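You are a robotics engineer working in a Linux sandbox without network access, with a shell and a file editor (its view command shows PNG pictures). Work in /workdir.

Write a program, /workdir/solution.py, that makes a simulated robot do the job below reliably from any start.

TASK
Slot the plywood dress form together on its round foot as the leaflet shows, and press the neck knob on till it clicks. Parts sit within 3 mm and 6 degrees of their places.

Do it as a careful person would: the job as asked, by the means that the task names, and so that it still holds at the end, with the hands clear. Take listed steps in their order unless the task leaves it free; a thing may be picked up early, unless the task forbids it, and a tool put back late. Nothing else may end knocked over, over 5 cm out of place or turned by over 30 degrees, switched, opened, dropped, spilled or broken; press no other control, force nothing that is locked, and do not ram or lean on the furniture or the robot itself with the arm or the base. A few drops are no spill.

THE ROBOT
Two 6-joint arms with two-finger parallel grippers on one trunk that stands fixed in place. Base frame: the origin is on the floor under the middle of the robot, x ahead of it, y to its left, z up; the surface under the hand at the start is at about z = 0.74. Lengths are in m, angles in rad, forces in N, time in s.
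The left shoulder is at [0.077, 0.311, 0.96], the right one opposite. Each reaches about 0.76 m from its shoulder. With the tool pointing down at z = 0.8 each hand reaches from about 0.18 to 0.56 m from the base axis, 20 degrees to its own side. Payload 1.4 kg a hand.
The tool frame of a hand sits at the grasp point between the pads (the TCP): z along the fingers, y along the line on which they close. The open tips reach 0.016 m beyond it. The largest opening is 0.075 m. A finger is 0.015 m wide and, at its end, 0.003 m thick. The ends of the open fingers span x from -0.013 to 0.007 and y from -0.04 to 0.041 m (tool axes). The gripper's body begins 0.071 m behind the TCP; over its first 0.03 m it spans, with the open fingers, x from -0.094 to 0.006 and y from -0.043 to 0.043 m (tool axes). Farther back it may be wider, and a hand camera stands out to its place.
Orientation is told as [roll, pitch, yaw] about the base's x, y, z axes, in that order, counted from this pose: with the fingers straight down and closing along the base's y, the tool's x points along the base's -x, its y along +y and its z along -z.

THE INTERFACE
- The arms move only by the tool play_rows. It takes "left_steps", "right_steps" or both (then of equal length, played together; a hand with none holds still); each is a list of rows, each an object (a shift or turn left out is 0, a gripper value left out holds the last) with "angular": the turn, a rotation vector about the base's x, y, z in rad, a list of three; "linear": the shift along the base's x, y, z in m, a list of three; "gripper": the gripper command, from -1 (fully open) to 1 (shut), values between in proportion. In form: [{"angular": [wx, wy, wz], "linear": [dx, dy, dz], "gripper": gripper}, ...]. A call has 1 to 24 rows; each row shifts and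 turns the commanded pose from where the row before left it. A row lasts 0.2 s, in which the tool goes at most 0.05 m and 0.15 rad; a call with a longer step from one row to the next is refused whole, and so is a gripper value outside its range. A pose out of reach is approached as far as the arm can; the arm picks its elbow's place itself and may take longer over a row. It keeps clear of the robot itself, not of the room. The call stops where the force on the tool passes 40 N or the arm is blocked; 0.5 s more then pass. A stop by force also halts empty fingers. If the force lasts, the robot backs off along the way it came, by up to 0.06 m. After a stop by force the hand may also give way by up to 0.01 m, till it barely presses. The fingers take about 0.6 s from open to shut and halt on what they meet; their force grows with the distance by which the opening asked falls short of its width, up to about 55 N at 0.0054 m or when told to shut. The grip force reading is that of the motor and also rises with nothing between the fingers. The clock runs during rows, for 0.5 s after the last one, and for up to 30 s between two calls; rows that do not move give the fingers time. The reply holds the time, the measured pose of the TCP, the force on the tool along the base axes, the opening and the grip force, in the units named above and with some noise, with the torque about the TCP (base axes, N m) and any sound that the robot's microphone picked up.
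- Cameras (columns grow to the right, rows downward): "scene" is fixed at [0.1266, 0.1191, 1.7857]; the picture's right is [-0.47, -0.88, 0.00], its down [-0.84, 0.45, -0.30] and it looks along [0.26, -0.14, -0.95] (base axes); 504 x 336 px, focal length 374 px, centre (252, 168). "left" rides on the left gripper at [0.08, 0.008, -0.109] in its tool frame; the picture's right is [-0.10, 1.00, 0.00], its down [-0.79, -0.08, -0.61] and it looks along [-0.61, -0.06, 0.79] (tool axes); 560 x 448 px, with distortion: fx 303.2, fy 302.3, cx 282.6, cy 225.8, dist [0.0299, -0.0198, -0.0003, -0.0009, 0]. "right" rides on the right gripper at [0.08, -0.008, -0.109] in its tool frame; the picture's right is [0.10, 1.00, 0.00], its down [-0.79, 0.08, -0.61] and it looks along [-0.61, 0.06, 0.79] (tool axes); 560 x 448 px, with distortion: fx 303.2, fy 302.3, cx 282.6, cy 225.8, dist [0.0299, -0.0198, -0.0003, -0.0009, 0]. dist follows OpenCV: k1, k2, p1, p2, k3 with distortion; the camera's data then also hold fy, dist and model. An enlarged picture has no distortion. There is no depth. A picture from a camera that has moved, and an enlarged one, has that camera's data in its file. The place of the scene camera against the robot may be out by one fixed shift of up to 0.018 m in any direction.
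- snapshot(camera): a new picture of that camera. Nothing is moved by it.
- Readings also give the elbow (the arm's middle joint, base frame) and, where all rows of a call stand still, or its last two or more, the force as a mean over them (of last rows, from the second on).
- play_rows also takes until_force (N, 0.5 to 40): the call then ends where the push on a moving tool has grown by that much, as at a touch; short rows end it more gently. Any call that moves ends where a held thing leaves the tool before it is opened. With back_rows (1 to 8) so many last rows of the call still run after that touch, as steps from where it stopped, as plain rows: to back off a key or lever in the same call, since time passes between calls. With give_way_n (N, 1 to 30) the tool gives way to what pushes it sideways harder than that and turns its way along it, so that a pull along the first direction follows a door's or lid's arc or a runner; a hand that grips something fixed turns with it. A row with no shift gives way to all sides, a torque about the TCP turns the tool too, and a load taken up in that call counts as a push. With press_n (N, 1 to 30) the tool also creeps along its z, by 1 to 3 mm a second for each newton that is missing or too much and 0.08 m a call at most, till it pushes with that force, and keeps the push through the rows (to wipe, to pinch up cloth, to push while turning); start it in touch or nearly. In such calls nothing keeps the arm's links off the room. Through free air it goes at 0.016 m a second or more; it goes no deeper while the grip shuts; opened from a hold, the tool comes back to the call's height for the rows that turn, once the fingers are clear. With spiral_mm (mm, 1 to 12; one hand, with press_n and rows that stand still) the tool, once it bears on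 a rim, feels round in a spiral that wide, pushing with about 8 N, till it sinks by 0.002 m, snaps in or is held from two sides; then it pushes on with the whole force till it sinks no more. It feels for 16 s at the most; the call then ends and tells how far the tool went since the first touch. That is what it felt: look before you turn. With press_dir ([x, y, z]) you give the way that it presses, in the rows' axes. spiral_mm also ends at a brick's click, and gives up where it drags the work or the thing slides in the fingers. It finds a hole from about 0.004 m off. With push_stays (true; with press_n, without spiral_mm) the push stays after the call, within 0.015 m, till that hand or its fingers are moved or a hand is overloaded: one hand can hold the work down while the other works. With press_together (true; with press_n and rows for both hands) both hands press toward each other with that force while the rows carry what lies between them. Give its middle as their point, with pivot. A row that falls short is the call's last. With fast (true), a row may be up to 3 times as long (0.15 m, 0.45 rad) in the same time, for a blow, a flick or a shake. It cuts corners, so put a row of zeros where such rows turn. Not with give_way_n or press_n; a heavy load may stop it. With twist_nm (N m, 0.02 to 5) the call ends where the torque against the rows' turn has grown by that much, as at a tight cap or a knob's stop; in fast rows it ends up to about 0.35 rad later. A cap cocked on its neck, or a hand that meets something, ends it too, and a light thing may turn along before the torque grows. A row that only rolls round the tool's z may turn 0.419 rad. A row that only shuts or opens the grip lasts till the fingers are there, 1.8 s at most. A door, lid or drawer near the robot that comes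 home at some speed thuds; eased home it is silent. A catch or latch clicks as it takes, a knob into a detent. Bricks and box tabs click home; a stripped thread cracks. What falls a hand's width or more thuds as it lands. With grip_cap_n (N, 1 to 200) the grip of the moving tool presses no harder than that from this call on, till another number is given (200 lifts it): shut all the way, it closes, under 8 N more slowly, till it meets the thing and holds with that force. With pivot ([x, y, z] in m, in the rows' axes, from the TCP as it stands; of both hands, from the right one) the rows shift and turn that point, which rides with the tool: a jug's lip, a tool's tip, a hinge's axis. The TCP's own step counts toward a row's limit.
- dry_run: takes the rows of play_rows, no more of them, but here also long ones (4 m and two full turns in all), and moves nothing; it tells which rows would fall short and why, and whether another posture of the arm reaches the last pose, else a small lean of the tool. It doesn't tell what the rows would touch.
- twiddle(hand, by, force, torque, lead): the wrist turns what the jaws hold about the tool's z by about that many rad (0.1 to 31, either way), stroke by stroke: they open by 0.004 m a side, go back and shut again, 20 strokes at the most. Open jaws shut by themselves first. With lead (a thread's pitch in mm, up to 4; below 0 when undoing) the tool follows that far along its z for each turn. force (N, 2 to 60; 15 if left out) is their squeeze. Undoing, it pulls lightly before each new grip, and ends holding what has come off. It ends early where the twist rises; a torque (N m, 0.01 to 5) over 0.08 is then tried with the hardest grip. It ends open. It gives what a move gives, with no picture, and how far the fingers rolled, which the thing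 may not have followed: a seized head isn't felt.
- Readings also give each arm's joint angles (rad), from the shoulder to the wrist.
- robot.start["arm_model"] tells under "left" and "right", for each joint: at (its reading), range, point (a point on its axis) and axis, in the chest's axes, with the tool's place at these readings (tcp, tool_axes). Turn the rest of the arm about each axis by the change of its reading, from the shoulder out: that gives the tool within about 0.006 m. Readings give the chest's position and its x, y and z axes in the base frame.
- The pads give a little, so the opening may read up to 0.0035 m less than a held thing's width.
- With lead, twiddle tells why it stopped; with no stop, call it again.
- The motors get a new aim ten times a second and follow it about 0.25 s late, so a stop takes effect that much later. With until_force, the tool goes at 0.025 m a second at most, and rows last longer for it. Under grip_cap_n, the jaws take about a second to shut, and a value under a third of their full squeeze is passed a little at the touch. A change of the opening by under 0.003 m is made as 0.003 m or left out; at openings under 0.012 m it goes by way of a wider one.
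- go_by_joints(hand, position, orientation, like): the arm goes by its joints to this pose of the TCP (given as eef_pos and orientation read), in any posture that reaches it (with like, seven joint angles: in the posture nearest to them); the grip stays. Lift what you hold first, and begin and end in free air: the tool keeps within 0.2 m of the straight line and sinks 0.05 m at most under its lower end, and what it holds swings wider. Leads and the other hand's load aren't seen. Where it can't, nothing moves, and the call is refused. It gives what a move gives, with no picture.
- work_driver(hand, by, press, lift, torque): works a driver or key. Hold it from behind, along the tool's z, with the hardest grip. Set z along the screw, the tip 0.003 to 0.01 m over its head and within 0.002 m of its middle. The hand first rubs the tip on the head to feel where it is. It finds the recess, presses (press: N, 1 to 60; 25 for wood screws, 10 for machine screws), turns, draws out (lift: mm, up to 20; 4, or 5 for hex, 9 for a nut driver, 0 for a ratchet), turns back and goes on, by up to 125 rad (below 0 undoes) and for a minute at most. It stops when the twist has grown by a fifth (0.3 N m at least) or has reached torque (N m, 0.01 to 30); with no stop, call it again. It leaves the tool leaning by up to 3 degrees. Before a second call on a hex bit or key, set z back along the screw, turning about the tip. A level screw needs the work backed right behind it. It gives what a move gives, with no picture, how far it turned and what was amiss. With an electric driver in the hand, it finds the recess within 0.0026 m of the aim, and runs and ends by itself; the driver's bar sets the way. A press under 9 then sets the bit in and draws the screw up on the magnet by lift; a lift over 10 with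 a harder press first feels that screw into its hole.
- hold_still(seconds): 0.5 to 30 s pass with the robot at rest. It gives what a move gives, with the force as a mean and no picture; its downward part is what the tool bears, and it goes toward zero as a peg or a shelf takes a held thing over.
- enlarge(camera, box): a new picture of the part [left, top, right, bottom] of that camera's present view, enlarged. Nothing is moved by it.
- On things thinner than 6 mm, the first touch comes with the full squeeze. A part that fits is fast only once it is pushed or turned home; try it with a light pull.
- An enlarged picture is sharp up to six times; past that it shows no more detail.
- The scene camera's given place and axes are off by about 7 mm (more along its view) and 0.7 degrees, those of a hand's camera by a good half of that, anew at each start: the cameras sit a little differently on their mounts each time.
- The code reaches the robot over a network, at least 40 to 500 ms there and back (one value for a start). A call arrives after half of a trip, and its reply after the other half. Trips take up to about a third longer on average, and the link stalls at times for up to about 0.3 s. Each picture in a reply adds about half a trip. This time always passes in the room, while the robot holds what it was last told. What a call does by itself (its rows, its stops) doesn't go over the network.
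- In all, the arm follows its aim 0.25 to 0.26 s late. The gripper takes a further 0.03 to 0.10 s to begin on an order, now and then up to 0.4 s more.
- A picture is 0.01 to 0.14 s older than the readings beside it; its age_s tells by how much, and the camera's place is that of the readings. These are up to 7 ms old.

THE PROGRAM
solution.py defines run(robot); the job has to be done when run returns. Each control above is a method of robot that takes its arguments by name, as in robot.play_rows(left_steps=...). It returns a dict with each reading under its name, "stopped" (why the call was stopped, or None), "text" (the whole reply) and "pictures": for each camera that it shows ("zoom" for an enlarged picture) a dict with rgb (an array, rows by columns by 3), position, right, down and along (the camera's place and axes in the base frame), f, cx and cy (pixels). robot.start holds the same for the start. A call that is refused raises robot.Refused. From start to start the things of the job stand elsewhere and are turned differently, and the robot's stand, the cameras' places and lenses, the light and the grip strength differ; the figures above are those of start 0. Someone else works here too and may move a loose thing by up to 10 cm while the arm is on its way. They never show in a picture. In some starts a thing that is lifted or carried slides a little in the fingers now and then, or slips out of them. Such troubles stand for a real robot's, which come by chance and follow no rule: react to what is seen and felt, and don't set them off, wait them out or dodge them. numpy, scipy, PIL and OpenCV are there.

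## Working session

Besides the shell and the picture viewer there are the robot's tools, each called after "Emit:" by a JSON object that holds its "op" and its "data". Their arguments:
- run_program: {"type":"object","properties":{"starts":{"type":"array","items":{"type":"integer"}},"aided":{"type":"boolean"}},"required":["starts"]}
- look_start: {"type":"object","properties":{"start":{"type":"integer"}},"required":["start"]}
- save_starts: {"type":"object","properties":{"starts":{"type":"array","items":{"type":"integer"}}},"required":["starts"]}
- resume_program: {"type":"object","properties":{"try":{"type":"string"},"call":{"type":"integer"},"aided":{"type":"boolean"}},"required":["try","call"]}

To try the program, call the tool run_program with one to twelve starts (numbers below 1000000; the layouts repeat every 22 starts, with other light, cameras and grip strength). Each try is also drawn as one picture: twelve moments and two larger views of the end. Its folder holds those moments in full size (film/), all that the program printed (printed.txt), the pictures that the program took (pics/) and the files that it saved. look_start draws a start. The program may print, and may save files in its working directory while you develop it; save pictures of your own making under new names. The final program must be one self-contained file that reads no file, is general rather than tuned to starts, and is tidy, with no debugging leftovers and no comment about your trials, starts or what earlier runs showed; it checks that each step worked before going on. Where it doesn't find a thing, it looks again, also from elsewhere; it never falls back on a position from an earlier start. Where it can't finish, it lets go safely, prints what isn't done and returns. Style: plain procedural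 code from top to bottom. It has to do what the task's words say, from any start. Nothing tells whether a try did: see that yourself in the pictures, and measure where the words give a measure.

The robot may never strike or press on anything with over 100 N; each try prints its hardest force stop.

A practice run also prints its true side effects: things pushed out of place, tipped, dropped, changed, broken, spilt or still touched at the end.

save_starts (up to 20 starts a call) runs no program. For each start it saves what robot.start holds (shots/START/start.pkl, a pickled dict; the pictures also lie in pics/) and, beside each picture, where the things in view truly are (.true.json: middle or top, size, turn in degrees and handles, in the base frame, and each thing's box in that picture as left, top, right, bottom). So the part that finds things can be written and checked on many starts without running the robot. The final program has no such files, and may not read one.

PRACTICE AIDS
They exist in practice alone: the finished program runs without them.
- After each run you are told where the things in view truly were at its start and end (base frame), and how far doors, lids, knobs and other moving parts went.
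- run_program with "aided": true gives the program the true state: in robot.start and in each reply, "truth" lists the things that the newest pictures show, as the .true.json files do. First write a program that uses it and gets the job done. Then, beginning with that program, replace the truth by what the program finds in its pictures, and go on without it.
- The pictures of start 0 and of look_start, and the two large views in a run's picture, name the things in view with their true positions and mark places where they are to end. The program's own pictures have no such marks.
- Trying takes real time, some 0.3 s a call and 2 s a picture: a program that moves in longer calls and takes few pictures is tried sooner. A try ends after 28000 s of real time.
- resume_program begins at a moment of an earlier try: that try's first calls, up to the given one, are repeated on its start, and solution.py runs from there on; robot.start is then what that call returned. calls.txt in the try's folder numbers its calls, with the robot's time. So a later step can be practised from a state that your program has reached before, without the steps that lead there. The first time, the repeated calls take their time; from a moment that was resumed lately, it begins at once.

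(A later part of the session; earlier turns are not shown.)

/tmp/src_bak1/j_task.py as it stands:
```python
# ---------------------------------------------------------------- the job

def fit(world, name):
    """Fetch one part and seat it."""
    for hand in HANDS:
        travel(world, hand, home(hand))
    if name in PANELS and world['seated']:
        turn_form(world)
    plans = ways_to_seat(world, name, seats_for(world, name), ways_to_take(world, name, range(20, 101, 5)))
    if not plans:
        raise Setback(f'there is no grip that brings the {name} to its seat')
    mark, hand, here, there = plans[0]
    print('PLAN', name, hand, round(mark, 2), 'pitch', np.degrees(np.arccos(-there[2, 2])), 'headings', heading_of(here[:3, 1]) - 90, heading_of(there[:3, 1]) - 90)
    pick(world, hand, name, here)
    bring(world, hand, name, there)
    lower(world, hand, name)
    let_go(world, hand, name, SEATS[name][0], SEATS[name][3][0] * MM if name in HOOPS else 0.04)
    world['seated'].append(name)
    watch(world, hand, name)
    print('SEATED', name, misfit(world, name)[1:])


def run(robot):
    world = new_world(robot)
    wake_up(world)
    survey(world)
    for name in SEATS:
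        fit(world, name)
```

```bash
cd /workdir/dev; ls; cat build.sh; cat t10.py; wc -l src/*.py; df -h /workdir | tail -1
```

```text
ba.py
base.py
build.sh
c1.py
cal0.pkl
cal5.pkl
cal8.pkl
core.py
ed.py
est0.py
f1.py
f2.py
f3.py
f4.py
g1.py
g2.py
g3.py
geo.py
h1.py
h2.py
h3.py
h4.py
h5.py
h6.py
hooks.py
hoopstats.py
hue.py
k0.py
k1.py
k2.py
k3.py
k4.py
kin.py
kinlib.py
lead.py
lg.sh
mont.py
o0.txt
o1.py
o5.txt
o8.txt
off.py
ov0.py
p5.pkl
rect.py
rect0.py
refind.py
shapes0.py
show.py
slides.py
src
src_019
src_026
src_033
standtest.py
t1.py
t10.py
t11.py
t12.py
t2.py
t3.py
t4.py
t5.py
t6.py
t7.py
t8.py
t9.py
w5.pkl
yaws.py
#!/bin/bash
# build.sh [test file | final]
cd /workdir/dev
cat src/*.py > core.py
if [ "$1" = final ]; then cp core.py ../solution.py; else cat core.py hooks.py $1 > ../solution.py; fi
python3 -c "import ast;ast.parse(open('/workdir/solution.py').read())"

# fault injection: drops and shifted beliefs
import re as _re
_move, _bring, _lower, _lift_clear, _fetch, _fit, _press = move, bring, lower, lift_clear, fetch, fit, press_knob
def _drop(world, hand):
    name = held_by(world, hand); _S['faults'].pop(0)
    print('SAY DROP', name, middle(world, name) * 1000)
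    play(world, hand, [{'gripper': float(np.clip(1 - 2 * (world['reply'][hand + '_opening'] + 0.012) / WIDEST, -1, 1))}, {}, {}])
    play(world, hand, [{'gripper': 1}])
def _due(name, phase):
    return _S['faults'] and _S['faults'][0][:2] == (name, phase)
def move(world, hand, rows, leeway=15):
    if _due(held_by(world, hand), _S.get('phase')) and len(rows) > 3:
        k = max(1, int(len(rows) * _S['faults'][0][2]))
        play(world, hand, rows[:k]); _drop(world, hand); rows = [{}]
    return _move(world, hand, rows, leeway)
def _phased(f, phase):
    def g(*a):
        _S['phase'] = phase
        try: return f(*a)
        finally: _S['phase'] = None
    return g
bring, lift_clear, lower = _phased(bring, 'carry'), _phased(lift_clear, 'lift'), _phased(lower, 'lower')
def _shift(world, name, phase):
    if _due(name, phase):
        _, _, thing, dx, dy, a = _S['faults'].pop(0); T = where(world, thing)
        world['local'][thing] = shifted(swivel(T[:3, 3], a) @ T, np.array([dx, dy, 0])); print('SAY SHIFT', thing, dx, dy, a)
def fetch(world, name):
    _shift(world, name, 'fetch'); return _fetch(world, name)
def fit(world, hand, name):
    _shift(world, name, 'fit'); return _fit(world, hand, name)
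def press_knob(world):
    _shift(world, 'knob', 'press'); return _press(world)
def _test(robot):
    _S['faults'] = list(_PLAN[int(_re.search(r'start(\d+)', _os.getcwd()).group(1))]); print('SAY', _S['faults'])
    _run(robot)
_PLAN = {
 0: [('short skirt', 'fit', 'foot', 0.04, -0.06, 20), ('tall skirt', 'fetch', 'tall skirt', -0.05, -0.05, 25), ('large hoop', 'fetch', 'large hoop', -0.03, -0.07, 0), ('wide bodice', 'fit', 'foot', -0.04, 0.05, 15)],
 3: [('large hoop', 'fit', 'foot', 0.03, -0.07, -15), ('small hoop', 'lower', 0.3), ('narrow bodice', 'fetch', 'foot', 0.05, 0.0, 10), ('knob', 'carry', 0.5)],
 11: [('wide bodice', 'carry', 0.4)],
 7: [('tall skirt', 'carry', 0.6)],
}
   94 src/a_geometry.py
  149 src/b_shapes.py
  107 src/c_arm.py
  168 src/d_world.py
  302 src/e_vision.py
  243 src/f_motion.py
  255 src/g_finding.py
  172 src/h_grips.py
  208 src/i_handling.py
  179 src/j_task.py
 1877 total
/dev/vda        252G   20G   62G  24% /
```

```bash
cd /workdir/dev; cat src/j_task.py
```

```text
# ---------------------------------------------------------------- the job

def pick_to_lay_down(world, name):
    """Pick a part up with a grip by which it can be laid down better, if need be with a spare one."""
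    usual = HOLDS[name][2]
    taking = {(usual, *way): found for way, found in ways_to_take(world, name, range(-145, 146, 5)).items()}
    for width, choice in spare_grips(name).items() if name in PANELS else ():
        ways = ways_to_hold(world, name, [where(world, name)], choice, open_for(width), 0.04)
        taking.update({(width, *way): (mark - 0.4, tool) for way, (mark, tool) in ways.items()})
    if not taking:
        raise Setback(f'there is no way to take the {name}')
    way = max(taking, key=lambda way: taking[way][0] - abs(abs(way[2][0]) - 90) / 100 + whim(world) * RANDOM.random())
    pick(world, way[1], name, taking[way][1], way[0])


def lay_down_load(world):
    for hand in HANDS:
        if held_by(world, hand):
            set_down(world, hand, held_by(world, hand))


def ready_knob(world):
    """While the table is still open, lay the knob so that it can be taken safely beside the finished form."""
    for goes_left in (3, 2, 1, 0):
        lay_down_load(world)
        for name in ('foot', 'knob'):
            if name not in things(world):
                search(world, name)
        go_home(world)
        built = built_up_to(world, 'knob')
        seating = ways_to_seat(built, 'knob', seats_for(built, 'knob'), PITCHES)
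        if not goes_left or prospect(built, 'knob', where(world, 'knob'), seating) > 0.4:
            return
        pick_to_lay_down(world, 'knob')


def fetch(world, name):
    """Pick a part up, if possible with a grip that serves at its seat."""
    go_home(world)
    if name in PANELS and world['seated']:
        turn_form(world)
    taking = ways_to_take(world, name, PITCHES)
    seating = ways_to_seat(world, name, seats_for(world, name), {key[0] for _, key in taking})
    way, mark = best_way(taking, seating, whim(world))
    if mark < 0.15:
        return pick_to_lay_down(world, name)
    pick(world, way[0], name, taking[way][1], HOLDS[name][2])


def fit(world, hand, name):
    """Seat the part that a hand holds; where its grip does not allow that or it keeps failing, lay it down."""
    go_home(world)
    seats, around, balls = seats_for(world, name), surroundings(world, hand), gripper_balls((HOLDS[name][2] + 2) * MM)
    marks = [ease(world, hand, around, balls, tool_for(world, hand, name, T), hover_of(name)) for T in seats]
    world['goes'] += 1
    if max(marks) < 0.1 or world['width'] != HOLDS[name][2] or world['goes'] % 3 == 0:
        return set_down(world, hand, name)
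    bring(world, hand, name, seats[np.argmax(marks)])
    lower(world, hand, name)
    let_go(world, hand, name, SEATS[name][0], SEATS[name][3][0] * MM if name in HOOPS else 0.04)
    if not watch(world, hand, name) or not sits(world, name):
        attach(world, name, None)
        raise Setback(f'the {name} did not stay in its seat')
    world['seated'].append(name)


def sits(world, name):
    _, height, aside, angle = misfit(world, name)
    return height < (3.5 if name == 'knob' and not world['clicked'] else 2) and aside < 2.5 and angle < 4


def inspect(world, aside=0):
    """Look at the form with each free hand, so many degrees aside from its shoulder; returns what was seen."""
    seen, spot = set(), middle(world, 'foot') + Z * 0.08
    for hand in free_hands(world, spot):
        go_home(world, [other_hand(hand)])
        face_spot(world, hand, spot, 0.34, 25, [azimuth(hand, spot) + aside * HANDS[hand]])
        seen |= look(world, hand, form(world))
    return seen


def draw_back(world):
    """Take each hand off whatever it was at."""
    for hand in HANDS:
        slacken(world, hand)
        name = held_by(world, hand)
        if name:
            set_fingers(world, hand, 0)
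            lift_clear(world, hand, name, 0)
            loosen(world, name, (5, 5, 5, 3, 3, 3))
            look(world, hand, [name])
        elif clearance(surroundings(world, hand), hand_balls(world, hand), where(world, hand)) < 0.02:
            set_fingers(world, hand, world['reply'][hand + '_opening'] + 0.006)
            rise(world, hand, 0.04)


def recover(world, name):
    """Draw the hands back, and find out anew where the form and the part are."""
    draw_back(world)
    if 'foot' not in things(world):
        return
    seen, top = inspect(world), form(world)[-1]
    if len(seen) < len(form(world)) / 2 or 'foot' not in seen and len(seen) < 2:
        search_form(world)
    elif top != 'foot' and len(free_hands(world, Z)) == 2 and not (top in seen and sits(world, top)):
        name = world['seated'].pop()
        attach(world, name, None)
    if name in things(world) and not world['parent'][name]:
        spot = middle(world, name)
        hand = free_hands(world, spot)[0]
        go_home(world, [other_hand(hand)])
        face_spot(world, hand, spot, 0.3, 40, [azimuth(hand, spot) / 2])
        if name not in look(world, hand, [name], form(world)):
            forget(world, name)


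def advance(world, name):
    """Do the next thing that brings a part nearer to its seat."""
    if 'foot' not in things(world):
        search(world, 'foot')
    elif name not in things(world):
        search(world, name)
    elif name in world['seated']:
        press_knob(world)
    elif world['parent'][name] in HANDS:
        fit(world, world['parent'][name], name)
    elif sits(world, name):
        attach(world, name, SEATS[name][0])
        world['seated'].append(name)
    else:
        fetch(world, name)


def report(world):
    """Have a last look at the form and say what is not done."""
    seen = set()
    for aside in (0, 35):
        if not seen >= set(world['seated']):
            seen |= inspect(world, aside)
    unfitted = [name for name in SEATS if name not in world['seated'] or name in seen and not sits(world, name)]
    unseen = [name for name in world['seated'] if name not in seen]
    for what, names in (('not done: not in its seat', unfitted), ('not confirmed by the last look', unseen)):
        if names:
            print(f'{what}: {", ".join(names)}')
    print('done: the knob has clicked' if world['clicked'] else 'not done: the knob has not clicked')


def attempt(world, step, *arguments):
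    """Run a step; true if it went through."""
    try:
        step(world, *arguments)
        return True
    except (Setback, world['robot'].Refused, ValueError) as setback:
        print(f'setback: {setback}')
        world['setbacks'].append(len(world['seated']))
        return False


def run(robot):
    world = new_world(robot)
    wake_up(world)
    attempt(world, survey)
    for _ in range(4):
        if attempt(world, ready_knob):
            break
        attempt(world, recover, 'knob')
    attempt(world, lay_down_load)
    for _ in range(80):
        name = next((name for name in SEATS if name not in world['seated']), 'knob')
        if world['clicked'] or len(world['setbacks']) > 15:
            break
        if not attempt(world, advance, name):
            attempt(world, recover, name)
    for _ in range(3):
        if attempt(world, lay_down_load):
            break
        attempt(world, draw_back)
    attempt(world, report)
    attempt(world, go_home)
```

```bash
cd /workdir/dev; cat src/a_geometry.py src/b_shapes.py src/c_arm.py
```

```text
"""Slot the plywood dress form together on its foot and press the neck knob on.

Every part is known by its outline. One Kalman filter holds the poses of the parts together with the
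errors of both arms and cameras; each picture is matched against the outlines and fed into it.
One hand carries a part while the camera of the other watches the joint.
Poses are 4 x 4 matrices in metres; outlines, spreads and angles are written in mm and degrees.
"""
from itertools import islice

import cv2
import numpy as np
from scipy.spatial import ConvexHull
from scipy.spatial.transform import Rotation

MM = 0.001
X, Y, Z = np.eye(3)
RANDOM = np.random.default_rng(0)


class Setback(Exception):
    """A step went wrong in a way that calls for a fresh look and another go."""


# ---------------------------------------------------------------- geometry

def unit(v):
    return v / np.maximum(np.linalg.norm(v, axis=-1, keepdims=True), 1e-12)


def spin(vector):
    return cv2.Rodrigues(np.asarray(vector, float))[0]


def turn(axis, degrees):
    return spin(np.radians(degrees) * axis)


def pose(axes=np.eye(3), place=(0, 0, 0)):
    T = np.eye(4)
    T[:3, :3], T[:3, 3] = axes, place
    return T


def inverse(T):
    return pose(T[:3, :3].T, -T[:3, :3].T @ T[:3, 3])


def apply(T, points):
    return np.asarray(points) @ T[:3, :3].T + T[:3, 3]


def shifted(T, step):
    return pose(T[:3, :3], T[:3, 3] + step)


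def swivel(centre, degrees):
    """The move that turns things about an upright line."""
    return pose(place=centre) @ pose(turn(Z, degrees)) @ pose(place=-centre)


def from_twist(twist):
    return pose(spin(twist[:3]), twist[3:])


def to_twist(T):
    return np.r_[Rotation.from_matrix(T[:3, :3]).as_rotvec(), T[:3, 3]]


def adjoint(T):
    A = np.zeros((6, 6))
    A[:3, :3] = A[3:, 3:] = T[:3, :3]
    A[3:, :3] = np.cross(T[:3, 3], T[:3, :3].T).T
    return A


def apart(A, B):
    """The distance between two poses in mm and in degrees."""
    twist = to_twist(inverse(A) @ B)
    return np.linalg.norm(twist[3:]) / MM, np.degrees(np.linalg.norm(twist[:3]))


def heading_of(direction):
    return np.degrees(np.arctan2(direction[1], direction[0]))


def wrapped(degrees, period=360):
    return (degrees + period / 2) % period - period / 2


def variances(spread):
    """The covariance of a twist whose spread is given as three angles and three lengths."""
    return np.diag(np.r_[np.radians(spread[:3]), np.multiply(spread[3:], MM)] ** 2)


# ---------------------------------------------------------------- shapes

UPRIGHT = np.array([X, Z, -Y]).T


def circle(radius, count=96):
    angles = np.arange(count) * 2 * np.pi / count
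    return np.c_[np.cos(angles), np.sin(angles)] * np.reshape(radius, (-1, 1))


def slab(loops, low, high, axes=np.eye(3)):
    """A solid cut from sheet, with a signed distance map of its outline."""
    outline = np.concatenate(loops)
    corner, size = outline.min(0) - 12, np.ptp(outline, axis=0) + 24
    cell = max(0.25, size.max() / 600)
    mask = np.zeros((size[::-1] / cell).astype(int) + 1, np.uint8)
    cv2.fillPoly(mask, [np.round((loop - corner) / cell * 16).astype(np.int32) for loop in loops], 1, shift=4)
    field = cv2.distanceTransform(1 - mask, cv2.DIST_L2, 5) - cv2.distanceTransform(mask, cv2.DIST_L2, 5)
    return dict(axes=axes, field=field * cell * MM, corner=corner * MM, cell=cell * MM,
                low=np.r_[outline.min(0), low] * MM, high=np.r_[outline.max(0), high] * MM)


def outline_distance(solid, points):
    index = (points[..., :2] - solid['corner']) / solid['cell']
    inside = np.clip(np.round(index).astype(int), 0, np.array(solid['field'].shape[::-1]) - 1)
    beyond = np.linalg.norm(np.trunc(index - inside), axis=-1) * solid['cell']
    return solid['field'][inside[..., 1], inside[..., 0]] + beyond


def solid_distance(solid, points):
    points = points @ solid['axes']
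    sideways = outline_distance(solid, points)
    through = np.maximum(solid['low'][2] - points[..., 2], points[..., 2] - solid['high'][2])
    return np.hypot(np.maximum(sideways, 0), np.maximum(through, 0)) + np.minimum(np.maximum(sideways, through), 0)


def rim(loop, height, side, step, axes=np.eye(3)):
    """Edge samples round a face that looks along side * z: point, tangent, both normals, is it a crease."""
    rows = []
    for a, b in zip(loop, np.roll(loop, -1, 0)):
        t, count = unit(b - a), int(np.linalg.norm(b - a) / step + 0.65)
        for k in range(count):
            point = np.r_[a + (b - a) * (k + 0.5) / count, height] * MM
            rows.append(np.r_[axes @ point, axes @ [*t, 0], axes @ [0, 0, side], axes @ [t[1], -t[0], 0], 1])
    return np.array(rows)


def face(solid, side, step):
    """Points well inside one face of a slab, each with its normal."""
    grid = np.mgrid[tuple(slice(solid['low'][i], solid['high'][i], step * MM) for i in (0, 1))].reshape(2, -1).T
    grid = grid[outline_distance(solid, grid) < -2 * MM]
    points = np.c_[grid, np.full(len(grid), solid['high' if side > 0 else 'low'][2])]
    return np.c_[points @ solid['axes'].T, np.tile(solid['axes'][:, 2] * side, (len(grid), 1))]


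def sheet_shape(loops, low, high, colour, axes=np.eye(3), step=1.6):
    solid = slab(loops, low, high, axes)
    edges = [rim(loop, height, side, step, axes) for loop in loops for height, side in ((low, -1), (high, 1))]
    return dict(solids=[solid], edges=np.concatenate(edges), colour=colour,
                skin=np.r_[face(solid, 1, 2.5 * step), face(solid, -1, 2.5 * step)])


def panel_shape(colour, one_side, other_side=None):
    outline = np.r_[one_side, np.array(other_side or one_side)[::-1] * [-1, 1]]
    return sheet_shape([outline], -2, 2, colour, UPRIGHT)


def hoop_shape(colour, outer, inner):
    crests = np.cos(np.pi * wrapped(np.arange(144), 6) / 6)
    return sheet_shape([circle(outer - 1.3 * (1 - crests), 144), circle(inner, 60)[::-1]], 0, 4, colour, step=2.4)


def foot_shape():
    arm = np.array([(2.45, 2.45), (22.8, 2.45), (22.8, -2.45)])
    cross = np.concatenate([arm @ turn(Z, 90 * k)[:2, :2] for k in range(4)])
    top, bottom = slab([circle(58), cross], -14, 0), slab([circle(59)], -22, -14)
    edges = np.r_[rim(circle(58), 0, 1, 3), rim(cross, 0, 1, 1.6), rim(circle(59), -22, -1, 3)]
    return dict(solids=[top, bottom], edges=edges, skin=face(top, 1, 8), colour='orange')


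def knob_shape():
    profile = np.array([(8.7, 10), (8.7, 0), (13, 0), (13, 18), (12, 20.7), (5.1, 27), (0, 27)]) * MM
    along = unit(np.diff(profile, axis=0))
    normals = np.c_[along[:, 1], 0 * along[:, 0], -along[:, 0]]
    corners, along = np.insert(profile, 1, 0, axis=1), np.insert(along, 1, 0, axis=1)
    half, edges, skin = turn(Z, 5), [], []
    for angle in range(0, 360, 10):
        R = turn(Z, angle)
        for i in range(1, 5 if angle % 30 else 6):
            edges.append(np.r_[R @ corners[i], R @ Y, R @ normals[i - 1], R @ normals[i], i in (1, 2, 5)])
        for i, count in ((1, 1), (2, 9), (3, 1), (4, 4)):
            for k in range(count):
                point, normal = R @ (corners[i] + (corners[i + 1] - corners[i]) * (k + 0.5) / count), R @ normals[i]
                edges.append(np.r_[point, R @ along[i], half @ normal, half.T @ normal, 0])
                skin.append(np.r_[point, normal])
    solids = [slab([circle(13)], 0, 18), slab([circle(9)], 17, 23), slab([circle(5)], 22, 27)]
    return dict(solids=solids, edges=np.array(edges), skin=np.array(skin[::2]), colour='orange')


def slot_below(depth):
    return [(2.2, depth), (2.2, 1.5), (3.7, 0)]


def slot_above(top, floor):
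    return [(3.7, top), (2.2, top - 1.5), (2.2, floor)]


SKIRT = [(21, 0), (22, 1), (22, 12), (53, 12), (50, 28), (41.4, 28), (41.4, 32.5), (38.6, 54), (30.4, 54),
         (30.4, 58.5), (27.6, 78), (19.4, 78), (19.4, 83), (13, 102)]
SHOULDER = [(13, 0), (12.6, 12), (13.6, 23), (21.1, 44.5), (22.1, 56), (27, 64), (25, 70), (8, 77.5), (8, 86.3),
            (6.3, 88)]
NECK = [(12, 44), (12, 52), (8, 52), (8, 62.3), (6.3, 64)]
SQUARE = np.array([(-1, -1), (1, -1), (1, 1), (-1, 1)]) / 2
SHAPES = {
    'foot': foot_shape(),
    'short skirt': panel_shape('tan', SKIRT + slot_above(102, 57)),
    'tall skirt': panel_shape('tan', slot_below(57) + SKIRT + [(13, 126)] + slot_above(126, 114)),
    'large hoop': hoop_shape('teal', 54, 42),
    'middle hoop': hoop_shape('yellow', 43, 31),
    'small hoop': hoop_shape('white', 32, 20),
    'wide bodice': panel_shape('pink', slot_below(12) + SHOULDER + slot_above(88, 48)),
    'narrow bodice': panel_shape('pink', slot_below(24) + [(13, 0), (15, 10), (22, 20), (23, 26), (18.5, 35)] + NECK,
                                 slot_below(24) + [(13, 0), (14.5, 18), (16, 32)] + NECK),
    'knob': knob_shape(),
    'panel board': sheet_shape([SQUARE * (250, 280)], -8, 0, 'white', step=7),
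}
SHAPES['hoop board'] = SHAPES['panel board']
PANELS = ('short skirt', 'tall skirt', 'wide bodice', 'narrow bodice')
HOOPS = ('large hoop', 'middle hoop', 'small hoop')
BOARDS = {'panel board': PANELS, 'hoop board': HOOPS}
# The outline of the rail that a panel stands in, and those of the two blocks under a hoop with a margin.
STANDS = {name: [SQUARE * (60, 17)] for name in PANELS}
STANDS.update({name: [SQUARE * (radius, 15) + (0, side * (radius - 7)) for side in (1, -1)]
               for name, radius in zip(HOOPS, (54, 43, 32))})
# Hues as the logarithms of red over green and of green over blue, then the tolerance of each.
HUES = {'orange': (0.33, 0.35, 0.15, 0.17), 'tan': (0.2, 0.31, 0.12, 0.16), 'pink': (0.42, -0.08, 0.19, 0.16),
        'teal': (-0.27, -0.07, 0.19, 0.16), 'yellow': (0.23, 0.74, 0.16, 0.36), 'white': (0.03, 0.04, 0.13, 0.16)}
TABLE = 0.74


def middle_of(name):
    points = SHAPES[name]['edges'][:, :3]
    return (points.min(0) + points.max(0)) / 2


def radius_of(name):
    return np.linalg.norm(SHAPES[name]['edges'][:, :3] - middle_of(name), axis=1).max()


# ---------------------------------------------------------------- arms and grippers

HANDS = {'left': 1, 'right': -1}
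DOWN = np.diag([-1.0, 1, -1])
FLANGE = np.array([[0, 0, 1.0], [0, 1, 0], [-1, 0, 0]])
LOWEST = np.array([-2.583, -1.536, 0.035, -1.536, 0.035, -2.059])
HIGHEST = np.array([3.019, 2.059, 3.054, 1.536, 3.107, 2.059])
STRAIGHT = np.array([0, 0, np.pi / 2, 0, np.pi / 2, 0])
MASSES = np.array([0, 0, 1.15, 0.75, 0.6, 0, 0.75])
YIELD = np.array([0, 0.0006, 0.0008, 0.006, 0.01, 0])
STIFFNESS = np.array([80, 80, 80, 10, 10, 10])
WIDEST = 0.075
PAD = np.array([1.5, 0, 6.5]) * MM
# Cross-sections of a finger in the tool's frame: z, far x, near x, inner and outer y from the pad.
FINGER = np.array([(12.5, -4.8, 7.1, 0, 2.6), (-13.8, -28, 7.1, 1, 7.2), (-45, -61, 7.4, 2.5, 20),
                   (-58, -94, 7.5, 3, 25), (-70, -94, 7.5, 4, 25)])
PALM = np.array([(x, y, z) for x in (-94, 7) for y in (-45, 45) for z in (-70, -105)]) * MM
# The camera, its stalk, the housing and the wrist as balls: x, y, z, radius.
BALLS = np.array([(88, 0, -120, 30), (40, 0, -135, 22), (-44, 0, -115, 42), (-44, 0, -170, 85)]) * MM


def shoulder(hand):
    return np.array([0.06, 0.3 * HANDS[hand], 0.96])


def tool_axes(heading, pitch):
    """Fingers that lean forward from straight down by the pitch and close across the heading."""
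    return turn(Z, heading) @ turn(Y, -pitch) @ DOWN


def arm_chain(hand, joints):
    """A point and the axis of each joint, and the tool's pose."""
    side = HANDS[hand]
    links = ((shoulder(hand), -side * Z), ((0.02, 0, 0), Y), ((0, 0, 0.264), Y), ((0.245, 0, 0.06), Y),
             ((0.074, 0, 0), side * Z), ((0, 0, 0), -side * X))
    R, point, points, axes = np.eye(3), np.zeros(3), [], []
    for (offset, axis), angle in zip(links, joints - STRAIGHT):
        point = point + R @ offset
        points.append(point)
        axes.append(R @ axis)
        R = R @ spin(axis * angle)
    return np.array(points), np.array(axes), pose(R @ FLANGE, point + R @ [0.1663, 0, -0.044])


def arm_joints(hand, T):
    """The joint angles for a tool pose, and how far it lies inside the arm's reach."""
    side = HANDS[hand]
    wrist = apply(T, [-0.044, 0, -0.1663]) - shoulder(hand)
    swing = np.arctan2(wrist[1], wrist[0])
    R = spin(-swing * Z) @ T[:3, :3] @ FLANGE.T
    pitch, yaw = np.arctan2(-R[2, 0], R[0, 0]), np.arcsin(np.clip(R[1, 0], -1, 1))
    rest = (spin(pitch * Y) @ spin(yaw * Z)).T @ R
    out, up = np.hypot(*wrist[:2]) - 0.02 - 0.074 * np.cos(pitch), wrist[2] + 0.074 * np.sin(pitch)
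    upper, fore = 0.264, np.hypot(0.245, 0.06)
    bend = np.arccos(np.clip((out ** 2 + up ** 2 - upper ** 2 - fore ** 2) / (2 * upper * fore), -1, 1))
    lift = np.arctan2(out, up) - np.arctan2(fore * np.sin(bend), upper + fore * np.cos(bend))
    elbow = bend + np.arctan2(0.06, 0.245)
    joints = STRAIGHT + [-side * swing, lift, elbow - np.pi / 2, pitch - lift - elbow + np.pi / 2, side * yaw,
                         -side * np.arctan2(rest[2, 1], rest[1, 1])]
    return joints, upper + fore - np.hypot(out, up)


def gravity_torques(hand, joints):
    points, axes, T = arm_chain(hand, joints)
    arms = np.r_[points, [apply(T, [-0.03, 0, -0.1])]] - points[:, None]
    torques = arms[..., 0] * axes[:, None, 1] - arms[..., 1] * axes[:, None, 0]
    return 9.81 * np.triu(torques * MASSES, 1).sum(1)


def pressing(hand, joints):
    """The change of the joints' aims that makes the pads press straight down with one newton more."""
    points, axes, T = arm_chain(hand, joints)
    return (np.cross(Z, apply(T, PAD) - points) * axes).sum(1) * (1 / STIFFNESS + YIELD)


def finger_corners(sections, side, opening):
    return np.array([(x, side * (y + opening / 2 / MM), z) for z, far, near, inner, outer in sections
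                     for x in (far, near) for y in (inner, outer)]) * MM


def finger_edges(opening):
    """Samples of the edges that outline the fingers in the hand's own camera."""
    lines = (((7.1, 0.3, 12.5), (7.1, 2.5, 12.5), 3), ((7.1, 2.5, 12.5), (7, 7.2, -13.8), 16),
             ((7, 7.2, -13.8), (7.5, 24.2, -55.7), 24), ((-4.8, -0.6, 11.7), (-50.8, 2.2, -39.2), 24))
    rows = []
    for side in (1, -1):
        for a, b, count in lines:
            a, b = ((np.array(end) * MM + Y * opening / 2) * [1, side, 1] for end in (a, b))
            rows += [np.r_[a + (b - a) * t, unit(b - a)] for t in np.linspace(0, 1, count + 4)[2:-2]]
    return np.array(rows)


def gripper_hulls(opening):
    corners = [finger_corners(FINGER[k:end], side, opening) for side in (1, -1) for k, end in ((0, 2), (1, 3), (2, 5))]
    return [ConvexHull(points).equations for points in corners + [PALM]]


def gripper_balls(opening):
    """Balls that cover the hand: x, y, z, radius."""
    sections = np.array([np.interp(np.arange(-12.5, 70, 3.3), -FINGER[:, 0], column) for column in FINGER.T]).T
    spans = np.concatenate([finger_corners(sections, side, opening) for side in (1, -1)]).reshape(-1, 2, 2, 3)
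    fingers = np.concatenate([np.linspace(far, near, min(int((near - far)[0, 0] / 0.0035) + 2, 9)).reshape(-1, 3)
                              for far, near in spans])
    palm = [(x, y, -78, 8) for x in np.linspace(-86, -1, 9) for y in np.linspace(-37, 37, 8)]
    return np.r_[np.c_[fingers, 0.15 * np.maximum(-0.04 - fingers[:, 0], 0)], np.array(palm) * MM, BALLS]
```

```bash
cd /workdir/dev; cat src/d_world.py src/f_motion.py
```

```text
# ---------------------------------------------------------------- the filter

ARM_SPREADS = {'base': (0.5, 0.8, 0.5, 6, 6, 6), 'camera': (0.4, 0.4, 0.4, 5, 5, 5)}
JOINT_SPREAD = np.radians([0.9, 0.6, 0.6, 2.2, 2.2, 2.2])
WOBBLE = (0.2, 0.2, 0.2, 0.8, 0.8, 0.8)
ARM_ERRORS = [f'{hand} {part}' for hand in HANDS for part in ('base', 'joints', 'sag', 'camera')]
NAMES = ['scene', *SHAPES, *HANDS, *ARM_ERRORS]
SLOTS = {name: slice(6 * k, 6 * k + 6) for k, name in enumerate(NAMES)}
SIZE = 6 * len(NAMES)


def picture_pose(picture):
    axes = np.array([picture[key] for key in ('right', 'down', 'along')]).T
    return pose(Rotation.from_matrix(axes).as_matrix(), picture['position'])


def read_pose(reply, hand):
    return pose(Rotation.from_euler('xyz', reply[hand + '_orientation']).as_matrix() @ DOWN, reply[hand + '_eef_pos'])


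def new_world(robot):
    """All that is known: the filter's state and covariance, and what each thing rests on or in."""
    world = dict(robot=robot, x=np.zeros(SIZE), P=np.zeros((SIZE, SIZE)), local={}, parent={}, reply=robot.start,
                 told={}, aim={}, mount={}, lens={}, racked=set(), last_seen={}, seated=[], turned=0, clicked=False,
                 setbacks=[], width=0, goes=0, stands={})
    put(world, 'scene', picture_pose(robot.start['pictures']['scene']), None, variances((0.7, 0.7, 0.7, 12, 12, 12)))
    for hand in HANDS:
        world['told'][hand] = world['aim'][hand] = read_pose(robot.start, hand)
        world['mount'][hand] = inverse(world['told'][hand]) @ picture_pose(robot.start['pictures'][hand])
        put(world, hand + ' base', pose(place=shoulder(hand)), None, variances(ARM_SPREADS['base']))
        put(world, hand + ' joints', None, None, np.diag(JOINT_SPREAD ** 2))
        put(world, hand + ' sag', None, None, np.diag((0.8 * YIELD) ** 2))
        put(world, hand, np.eye(4), None, variances(WOBBLE))
        put(world, hand + ' camera', world['mount'][hand], hand, variances(ARM_SPREADS['camera']))
    return world


def put(world, name, local, parent, covariance):
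    slot = SLOTS[name]
    world['local'][name], world['parent'][name] = local, parent
    world['x'][slot] = world['P'][slot] = world['P'][:, slot] = 0
    world['P'][slot, slot] = covariance


def things(world):
    return [name for name in SHAPES if name in world['local']]


def held_by(world, hand):
    return next((name for name in things(world) if world['parent'][name] == hand), None)


def joint_errors(world, hand, torques):
    return world['x'][SLOTS[hand + ' joints']] + (YIELD + world['x'][SLOTS[hand + ' sag']]) * torques


def base_error(world, hand):
    return where(world, hand + ' base') @ pose(place=-shoulder(hand))


def true_tool(world, hand, joints):
    """Where the tool truly is at these joint readings."""
    bent = joints + joint_errors(world, hand, gravity_torques(hand, joints))
    return base_error(world, hand) @ arm_chain(hand, bent)[2] @ from_twist(world['x'][SLOTS[hand]])


def frame(world, name):
    """The pose of a body in the base frame, and how its twist there depends on the state."""
    T, J = np.eye(4), np.zeros((6, SIZE))
    if name in HANDS:
        joints = arm_joints(name, world['told'][name])[0]
        torques = gravity_torques(name, joints)
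        points, axes, T = arm_chain(name, joints + joint_errors(world, name, torques))
        T, J = base_error(world, name) @ T, frame(world, name + ' base')[1]
        screws = adjoint(base_error(world, name)) @ np.c_[axes, np.cross(points, axes)].T
        J[:, SLOTS[name + ' joints']], J[:, SLOTS[name + ' sag']] = screws, screws * torques
    elif world['parent'][name]:
        T, J = frame(world, world['parent'][name])
    T = T @ world['local'][name] @ from_twist(world['x'][SLOTS[name]])
    J[:, SLOTS[name]] += adjoint(T)
    return T, J


def where(world, name):
    return frame(world, name)[0]


def middle(world, name):
    return apply(where(world, name), middle_of(name))


def relative(world, base, name):
    """The pose of a body seen from another, and how its own twist depends on the state."""
    (A, Ja), (B, Jb) = frame(world, base), frame(world, name)
    return inverse(A) @ B, adjoint(inverse(B)) @ (Jb - Ja)


def attach(world, name, parent):
    """From now on the thing moves with this parent, or with nothing."""
    T, J = frame(world, name)
    T, D = relative(world, parent, name) if parent else (T, adjoint(inverse(T)) @ J)
    F = np.eye(SIZE)
    F[SLOTS[name]] = D
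    world['local'][name], world['parent'][name], world['P'] = T, parent, F @ world['P'] @ F.T
    world['x'][SLOTS[name]] = 0


def about(T, centre, spread):
    """The covariance of a body's own twist when it stirs about a point, in the base frame's axes."""
    A = adjoint(inverse(T) @ pose(place=centre))
    return A @ variances(spread) @ A.T


def loosen(world, name, spread):
    T = where(world, name)
    world['P'][SLOTS[name], SLOTS[name]] += about(T, T[:3, 3], spread)


def unrest(world, name):
    """How a thing may have stirred unseen, for one unit of doubt."""
    Q, parent, T = np.zeros((SIZE, SIZE)), world['parent'][name], where(world, name)
    if parent in HANDS:
        own = about(T, where(world, parent)[:3, 3], (1, 1, 1, 0.7, 0.7, 0.7))
    elif parent:
        Q, own = unrest(world, parent), about(T, T[:3, 3], (0.5, 0.5, 0.5, 0.3, 0.3, 0.8))
    else:
        lean = 0.05 if name == 'foot' else 0.7
        own = about(T, T[:3, 3], (lean, lean, 1.2, 1, 1, lean / 2))
    Q[SLOTS[name], SLOTS[name]] += own + variances((0, 0, 2.5 * (name in HOOPS), 0, 0, 0))
    return Q


def absorb(world, camera, name, seen, noise):
    """Take in a measured pose of a body in a camera's frame."""
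    start, P = world['x'], world['P']
    for _ in range(3):
        T, D = relative(world, camera, name)
        S = D @ P @ D.T + noise
        gain = np.linalg.solve(S, D @ P).T
        world['x'] = start + gain @ (to_twist(inverse(T) @ seen) + D @ (world['x'] - start))
    P = P - gain @ S @ gain.T
    world['P'] = (P + P.T) / 2
    for thing in things(world):
        world['local'][thing] = world['local'][thing] @ from_twist(world['x'][SLOTS[thing]])
        world['x'][SLOTS[thing]] = 0


def note_tool(world, hand, told):
    """Take in a new reading of a tool; what its model does not explain fades as it travels."""
    distance, angle = apart(world['told'][hand], told)
    keep, slot = np.exp(-(distance + 3 * angle + 1 + 4 * (distance > 0.3)) / 150), SLOTS[hand]
    world['told'][hand] = told
    world['x'][slot] *= keep
    world['P'][slot] *= keep
    world['P'][:, slot] *= keep
    world['P'][slot, slot] += (1 - keep ** 2) * variances(WOBBLE)
    slot = SLOTS[hand + ' joints']
    world['P'][slot, slot] += (1 - keep ** 2) * np.diag((0.015 * JOINT_SPREAD) ** 2)


def joints_for(world, hand, T):
    """The joint readings at which the tool truly has this pose, and the margin left to the arm's limits."""
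    T = inverse(base_error(world, hand)) @ T @ inverse(from_twist(world['x'][SLOTS[hand]]))
    joints, slack = arm_joints(hand, T)
    joints = joints - joint_errors(world, hand, gravity_torques(hand, joints))
    return joints, min(slack, 0.1 * np.minimum(joints - LOWEST, HIGHEST - joints).min())


# ---------------------------------------------------------------- motion

def cut_short(reply):
    return reply['stopped'] or 'out of reach' in reply['text']


def play(world, hand, rows):
    """Run rows in calls of an allowed length and keep track of the commanded pose; returns the last reply."""
    for k in range(0, len(rows), 24):
        reply = world['robot'].play_rows(**{hand + '_steps': rows[k:k + 24]})
        world['reply'] = {**world['reply'], **reply}
        for each in HANDS:
            note_tool(world, each, read_pose(world['reply'], each))
        if cut_short(reply):
            break
    aim = world['aim'][hand]
    for row in rows:
        aim = pose(spin(row.get('angular', 0 * X)) @ aim[:3, :3], aim[:3, 3] + row.get('linear', 0))
    world['aim'][hand] = world['told'][hand] if cut_short(reply) else aim
    return reply


def row_between(A, B, share=1):
    rotation = Rotation.from_matrix(B[:3, :3] @ A[:3, :3].T).as_rotvec()
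    return {'linear': ((B - A)[:3, 3] * share).tolist(), 'angular': (rotation * share).tolist()}


def rows_between(A, B, step):
    distance, angle = apart(A, B)
    count = int(max(distance * MM / step, np.radians(angle) / min(4 * step, 0.14))) + 1
    return [row_between(A, B, 1 / count)] * count


def follow(poses, step):
    return [row for A, B in zip(poses, poses[1:]) for row in rows_between(A, B, step)]


def set_fingers(world, hand, opening):
    """Ask for an opening and return the one reached."""
    order = float(np.clip(1 - 2 * opening / WIDEST, -1, 1))
    return play(world, hand, [{'gripper': order}])[hand + '_opening']


def lag(world, hand):
    """How many mm the tool is short of its command; the soft arm presses with a newton for every four."""
    return apart(world['told'][hand], world['aim'][hand])[0]


def slacken(world, hand):
    """Take the command back to where the tool is, so that it presses on nothing."""
    play(world, hand, rows_between(world['aim'][hand], world['told'][hand], 0.01))
    world['aim'][hand] = world['told'][hand]


def move(world, hand, rows, leeway=15):
    """Play rows and make sure that the hand followed them and still has its load."""
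    stopped, name = cut_short(play(world, hand, rows)), held_by(world, hand)
    if name and world['reply'][hand + '_opening'] < MM:
        forget(world, name)
        raise Setback(f'the {name} slipped out of the fingers')
    if stopped or lag(world, hand) > leeway:
        slacken(world, hand)
        raise Setback(f'the {hand} hand was held up')


def aim_for(world, hand, T):
    """The reading at which the tool truly has this pose."""
    return arm_chain(hand, joints_for(world, hand, T)[0])[2]


def nudge(world, hand, T, step=0.007, leeway=15):
    """Move the tool straight to a true pose."""
    move(world, hand, rows_between(world['told'][hand], aim_for(world, hand, T), step), leeway)


def settle(world, hand, T, tolerance, point=np.zeros(3)):
    """Bring a point of the tool within so many mm of where this pose has it, always from above.

    Friction holds each joint short of its aim, but by the same amount after every descent.
    """
    for gain in (1, 1, 0.8, 0.8, 0.6, 0.6):
        told, aim = world['told'][hand], aim_for(world, hand, T)
        error = (apply(aim, point) - apply(told, point)) * [1, 1, 0.3] / MM
        if np.linalg.norm(error) < tolerance and apart(told, aim)[1] < 0.2 + tolerance:
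            break
        leaning = max(0, (told - world['aim'][hand])[2, 3] - 0.005)
        aim = shifted(told @ from_twist(gain * to_twist(inverse(told) @ aim)), Z * leaning)
        over = shifted(aim, Z * 0.01)
        move(world, hand, rows_between(told, over, 0.008) + rows_between(over, aim, 0.003))


def rise(world, hand, height):
    nudge(world, hand, shifted(where(world, hand), Z * height))


def other_hand(hand):
    return next(each for each in HANDS if each != hand)


def surroundings(world, hand, ignore=(), sweep=0):
    """What a hand has to keep clear of: the things as solids, and as balls the other arm, sinking by the sweep."""
    other = other_hand(hand)
    solids = [(inverse(where(world, name)), solid, middle(world, name), radius_of(name)) for name in things(world)
              if name not in ignore and world['parent'][name] != hand
              for solid in SHAPES[name]['solids'] + world['stands'].get(name, [])]
    joints = arm_chain(other, arm_joints(other, world['told'][other])[0])[0]
    arm = np.c_[np.r_[np.linspace(joints[2], joints[3], 6), joints[4:5]], np.full(7, 0.045)]
    balls = gripper_balls(world['reply'][other + '_opening'])
    balls = np.r_[thinned(balls, 50), BALLS]
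    balls = np.r_[arm, np.c_[apply(where(world, other), balls[:, :3]), balls[:, 3] + 0.015]]
    return solids, np.concatenate([balls - [0, 0, depth, 0] for depth in np.arange(0, sweep + 0.02, 0.03)])


def clearance(around, balls, T):
    """How far balls that ride with the tool at this pose stay from the table and all around."""
    solids, other_arm = around
    points, radii = apply(T, balls[:, :3]), balls[:, 3]
    gap = (points[:, 2] - radii).min() - TABLE
    for into, solid, centre, radius in solids:
        near = np.linalg.norm(points - centre, axis=1) - radii - radius < gap
        if near.any():
            gap = min(gap, (solid_distance(solid, apply(into, points[near])) - radii[near]).min())
    few = np.r_[0:len(points):17, np.nonzero(radii > 0.02)[0]]
    between = np.linalg.norm(points[few, None] - other_arm[:, :3], axis=2) - radii[few, None] - other_arm[:, 3]
    return min(gap, between.min())


def hand_balls(world, hand):
    """The hand as it is now, with what it holds."""
    balls, name = gripper_balls(world['reply'][hand + '_opening']), held_by(world, hand)
    if not name:
        return balls
    load = apply(relative(world, hand, name)[0], thinned(SHAPES[name]['edges'], 200)[:, :3])
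    return np.r_[balls, np.c_[load, np.zeros(len(load))]]


def home(hand):
    return pose(tool_axes(0, 20), (0.29, 0.42 * HANDS[hand], 0.99))


def route(world, hand, stops):
    """The joint readings along each leg of a way through these poses; no legs if one of them is out of reach."""
    corners = [joints_for(world, hand, T) for T in stops]
    if any(margin < 0.002 and apart(T, stops[0])[0] > 1 for T, (_, margin) in zip(stops, corners)):
        return []
    return [np.linspace(a, b, 2 * int(np.abs((b - a) * [0.55, 0.5, 0.45, 0.3, 0.2, 0.13]).max() / 0.024) + 3)
            for (a, _), (b, _) in zip(corners, corners[1:]) if np.any(a != b)]


def tool_poses(world, hand, readings):
    return [world['told'][hand]] + [arm_chain(hand, joints)[2] for joints in readings]


def raised(T, height):
    return shifted(T, Z * max(0, height - T[2, 3]))


def detours(hand, start, goal):
    """Stops to try between two poses: across at the height of the higher one, at others, by way of home, at random."""
    level = min(max(start[2, 3], goal[2, 3]), 0.99) * (np.linalg.norm((goal - start)[:2, 3]) > 0.03)
    for between in ([], [home(hand)]):
        for height in sorted([level, 0, *np.arange(0.85, 1.1, 0.04)], key=lambda height: abs(height - level - 0.005)):
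            yield [raised(start, height), *between, raised(goal, height)]
    for _ in range(80):
        up, down = (raised(T, RANDOM.uniform(0.75, 1)) for T in (start, goal))
        out, back = (shifted(T, RANDOM.normal(0.2 * (home(hand) - T)[:3, 3], (0.06, 0.06, 0.02))) for T in (up, down))
        yield [up, out, back, down]


def clear_ways(world, hand, goal):
    """Ways to a pose that gain room as they leave its ends: first the roomy ones, then the tight ones."""
    start, around, balls = where(world, hand), surroundings(world, hand), hand_balls(world, hand)
    ends, tight = [(T[:3, 3], clearance(around, balls, T)) for T in (start, goal)], []
    for stops in detours(hand, start, goal):
        legs, least = route(world, hand, [start, *stops, goal]), 1
        for T in (true_tool(world, hand, joints) for leg in legs for joints in leg[1:]):
            scant, ample = (min([most] + [gap - less + slope * np.linalg.norm(T[:3, 3] - end) for end, gap in ends])
                            for most, less, slope in ((0.012, 0.003, 0.1), (0.025, 0.001, 0.2)))
            least = min(least, (clearance(around, balls, T) - scant) / (ample - scant))
            if least < 0:
                break
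        if legs and least >= 1:
            yield legs
        elif legs and least >= 0:
            tight.append((least, legs))
    yield from (legs for _, legs in sorted(tight, key=lambda entry: -entry[0]))


def arms_meet(world, hand, legs, sweep):
    """Whether the robot would meet itself on these legs, or at their end while the other hand sinks by the sweep."""
    other = other_hand(hand)
    way = tool_poses(world, hand, [joints for leg in legs for joints in thinned(leg, 18 // len(legs) + 1)[1:]])
    way.append(shifted(way[-1], unit((world['told'][other] - way[-1])[:3, 3]) * 0.015 * (sweep > 0)))
    own = [row_between(A, B) for A, B in zip(way, way[1:])]
    sinking = [{'linear': [0, 0, step]} for step in [0.012] + [-(sweep + 0.015) / 4] * 4 if sweep]
    rows = {hand + '_steps': own + [{}] * len(sinking), other + '_steps': [{}] * len(own) + sinking}
    return 'would meet' in world['robot'].dry_run(**rows)['text']


def free_way(world, hand, goal, sweep=0):
    for legs in islice(clear_ways(world, hand, goal), 3 if sweep else 8):
        if not arms_meet(world, hand, legs, sweep):
            return tool_poses(world, hand, [joints for leg in legs for joints in leg[2::2]])
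    return None


def travel(world, hand, goal):
    way = free_way(world, hand, goal)
    if way is None:
        raise Setback(f'the {hand} hand has no free way')
    move(world, hand, follow(way, 0.035))
    settle(world, hand, goal, 4)


def go_home(world, hands=HANDS):
    """Take the empty hands out of the way, the higher one first."""
    for hand in sorted(hands, key=lambda hand: -world['told'][hand][2, 3]):
        if not held_by(world, hand) and apart(where(world, hand), home(hand))[0] > 15:
            travel(world, hand, home(hand))


def face_spot(world, hand, spot, distance, elevation, headings, sweep=0):
    """Bring a hand's camera to look at a spot, as nearly from this elevation and one of these headings as it can."""
    around, balls = surroundings(world, hand, sweep=sweep), hand_balls(world, hand)
    options = [(min(abs(wrapped(heading - wish)) for wish in headings) / 25 + abs(up - elevation) / 20 + farther / 0.04,
                heading, up, distance + farther)
               for heading in range(-110, 111, 10) for up in range(10, 71, 10) for farther in (0, 0.04, 0.1, 0.18)]
    if world['reply'][hand + '_opening'] < WIDEST - 0.003 and not held_by(world, hand):
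        set_fingers(world, hand, WIDEST)
    for _, heading, up, away in sorted(options):
        axes = tool_axes(heading, 67 - up)
        T = pose(axes, spot - away * turn(Z, heading) @ turn(Y, up) @ X - axes @ world['mount'][hand][:3, 3])
        if joints_for(world, hand, T)[1] > 0.012 and clearance(around, balls, T) > 0.025:
            way = free_way(world, hand, T, sweep)
            if way:
                return move(world, hand, follow(way, 0.035))
    raise Setback(f'the {hand} camera cannot be brought to look')


def azimuth(hand, spot):
    return heading_of(spot - shoulder(hand))
```

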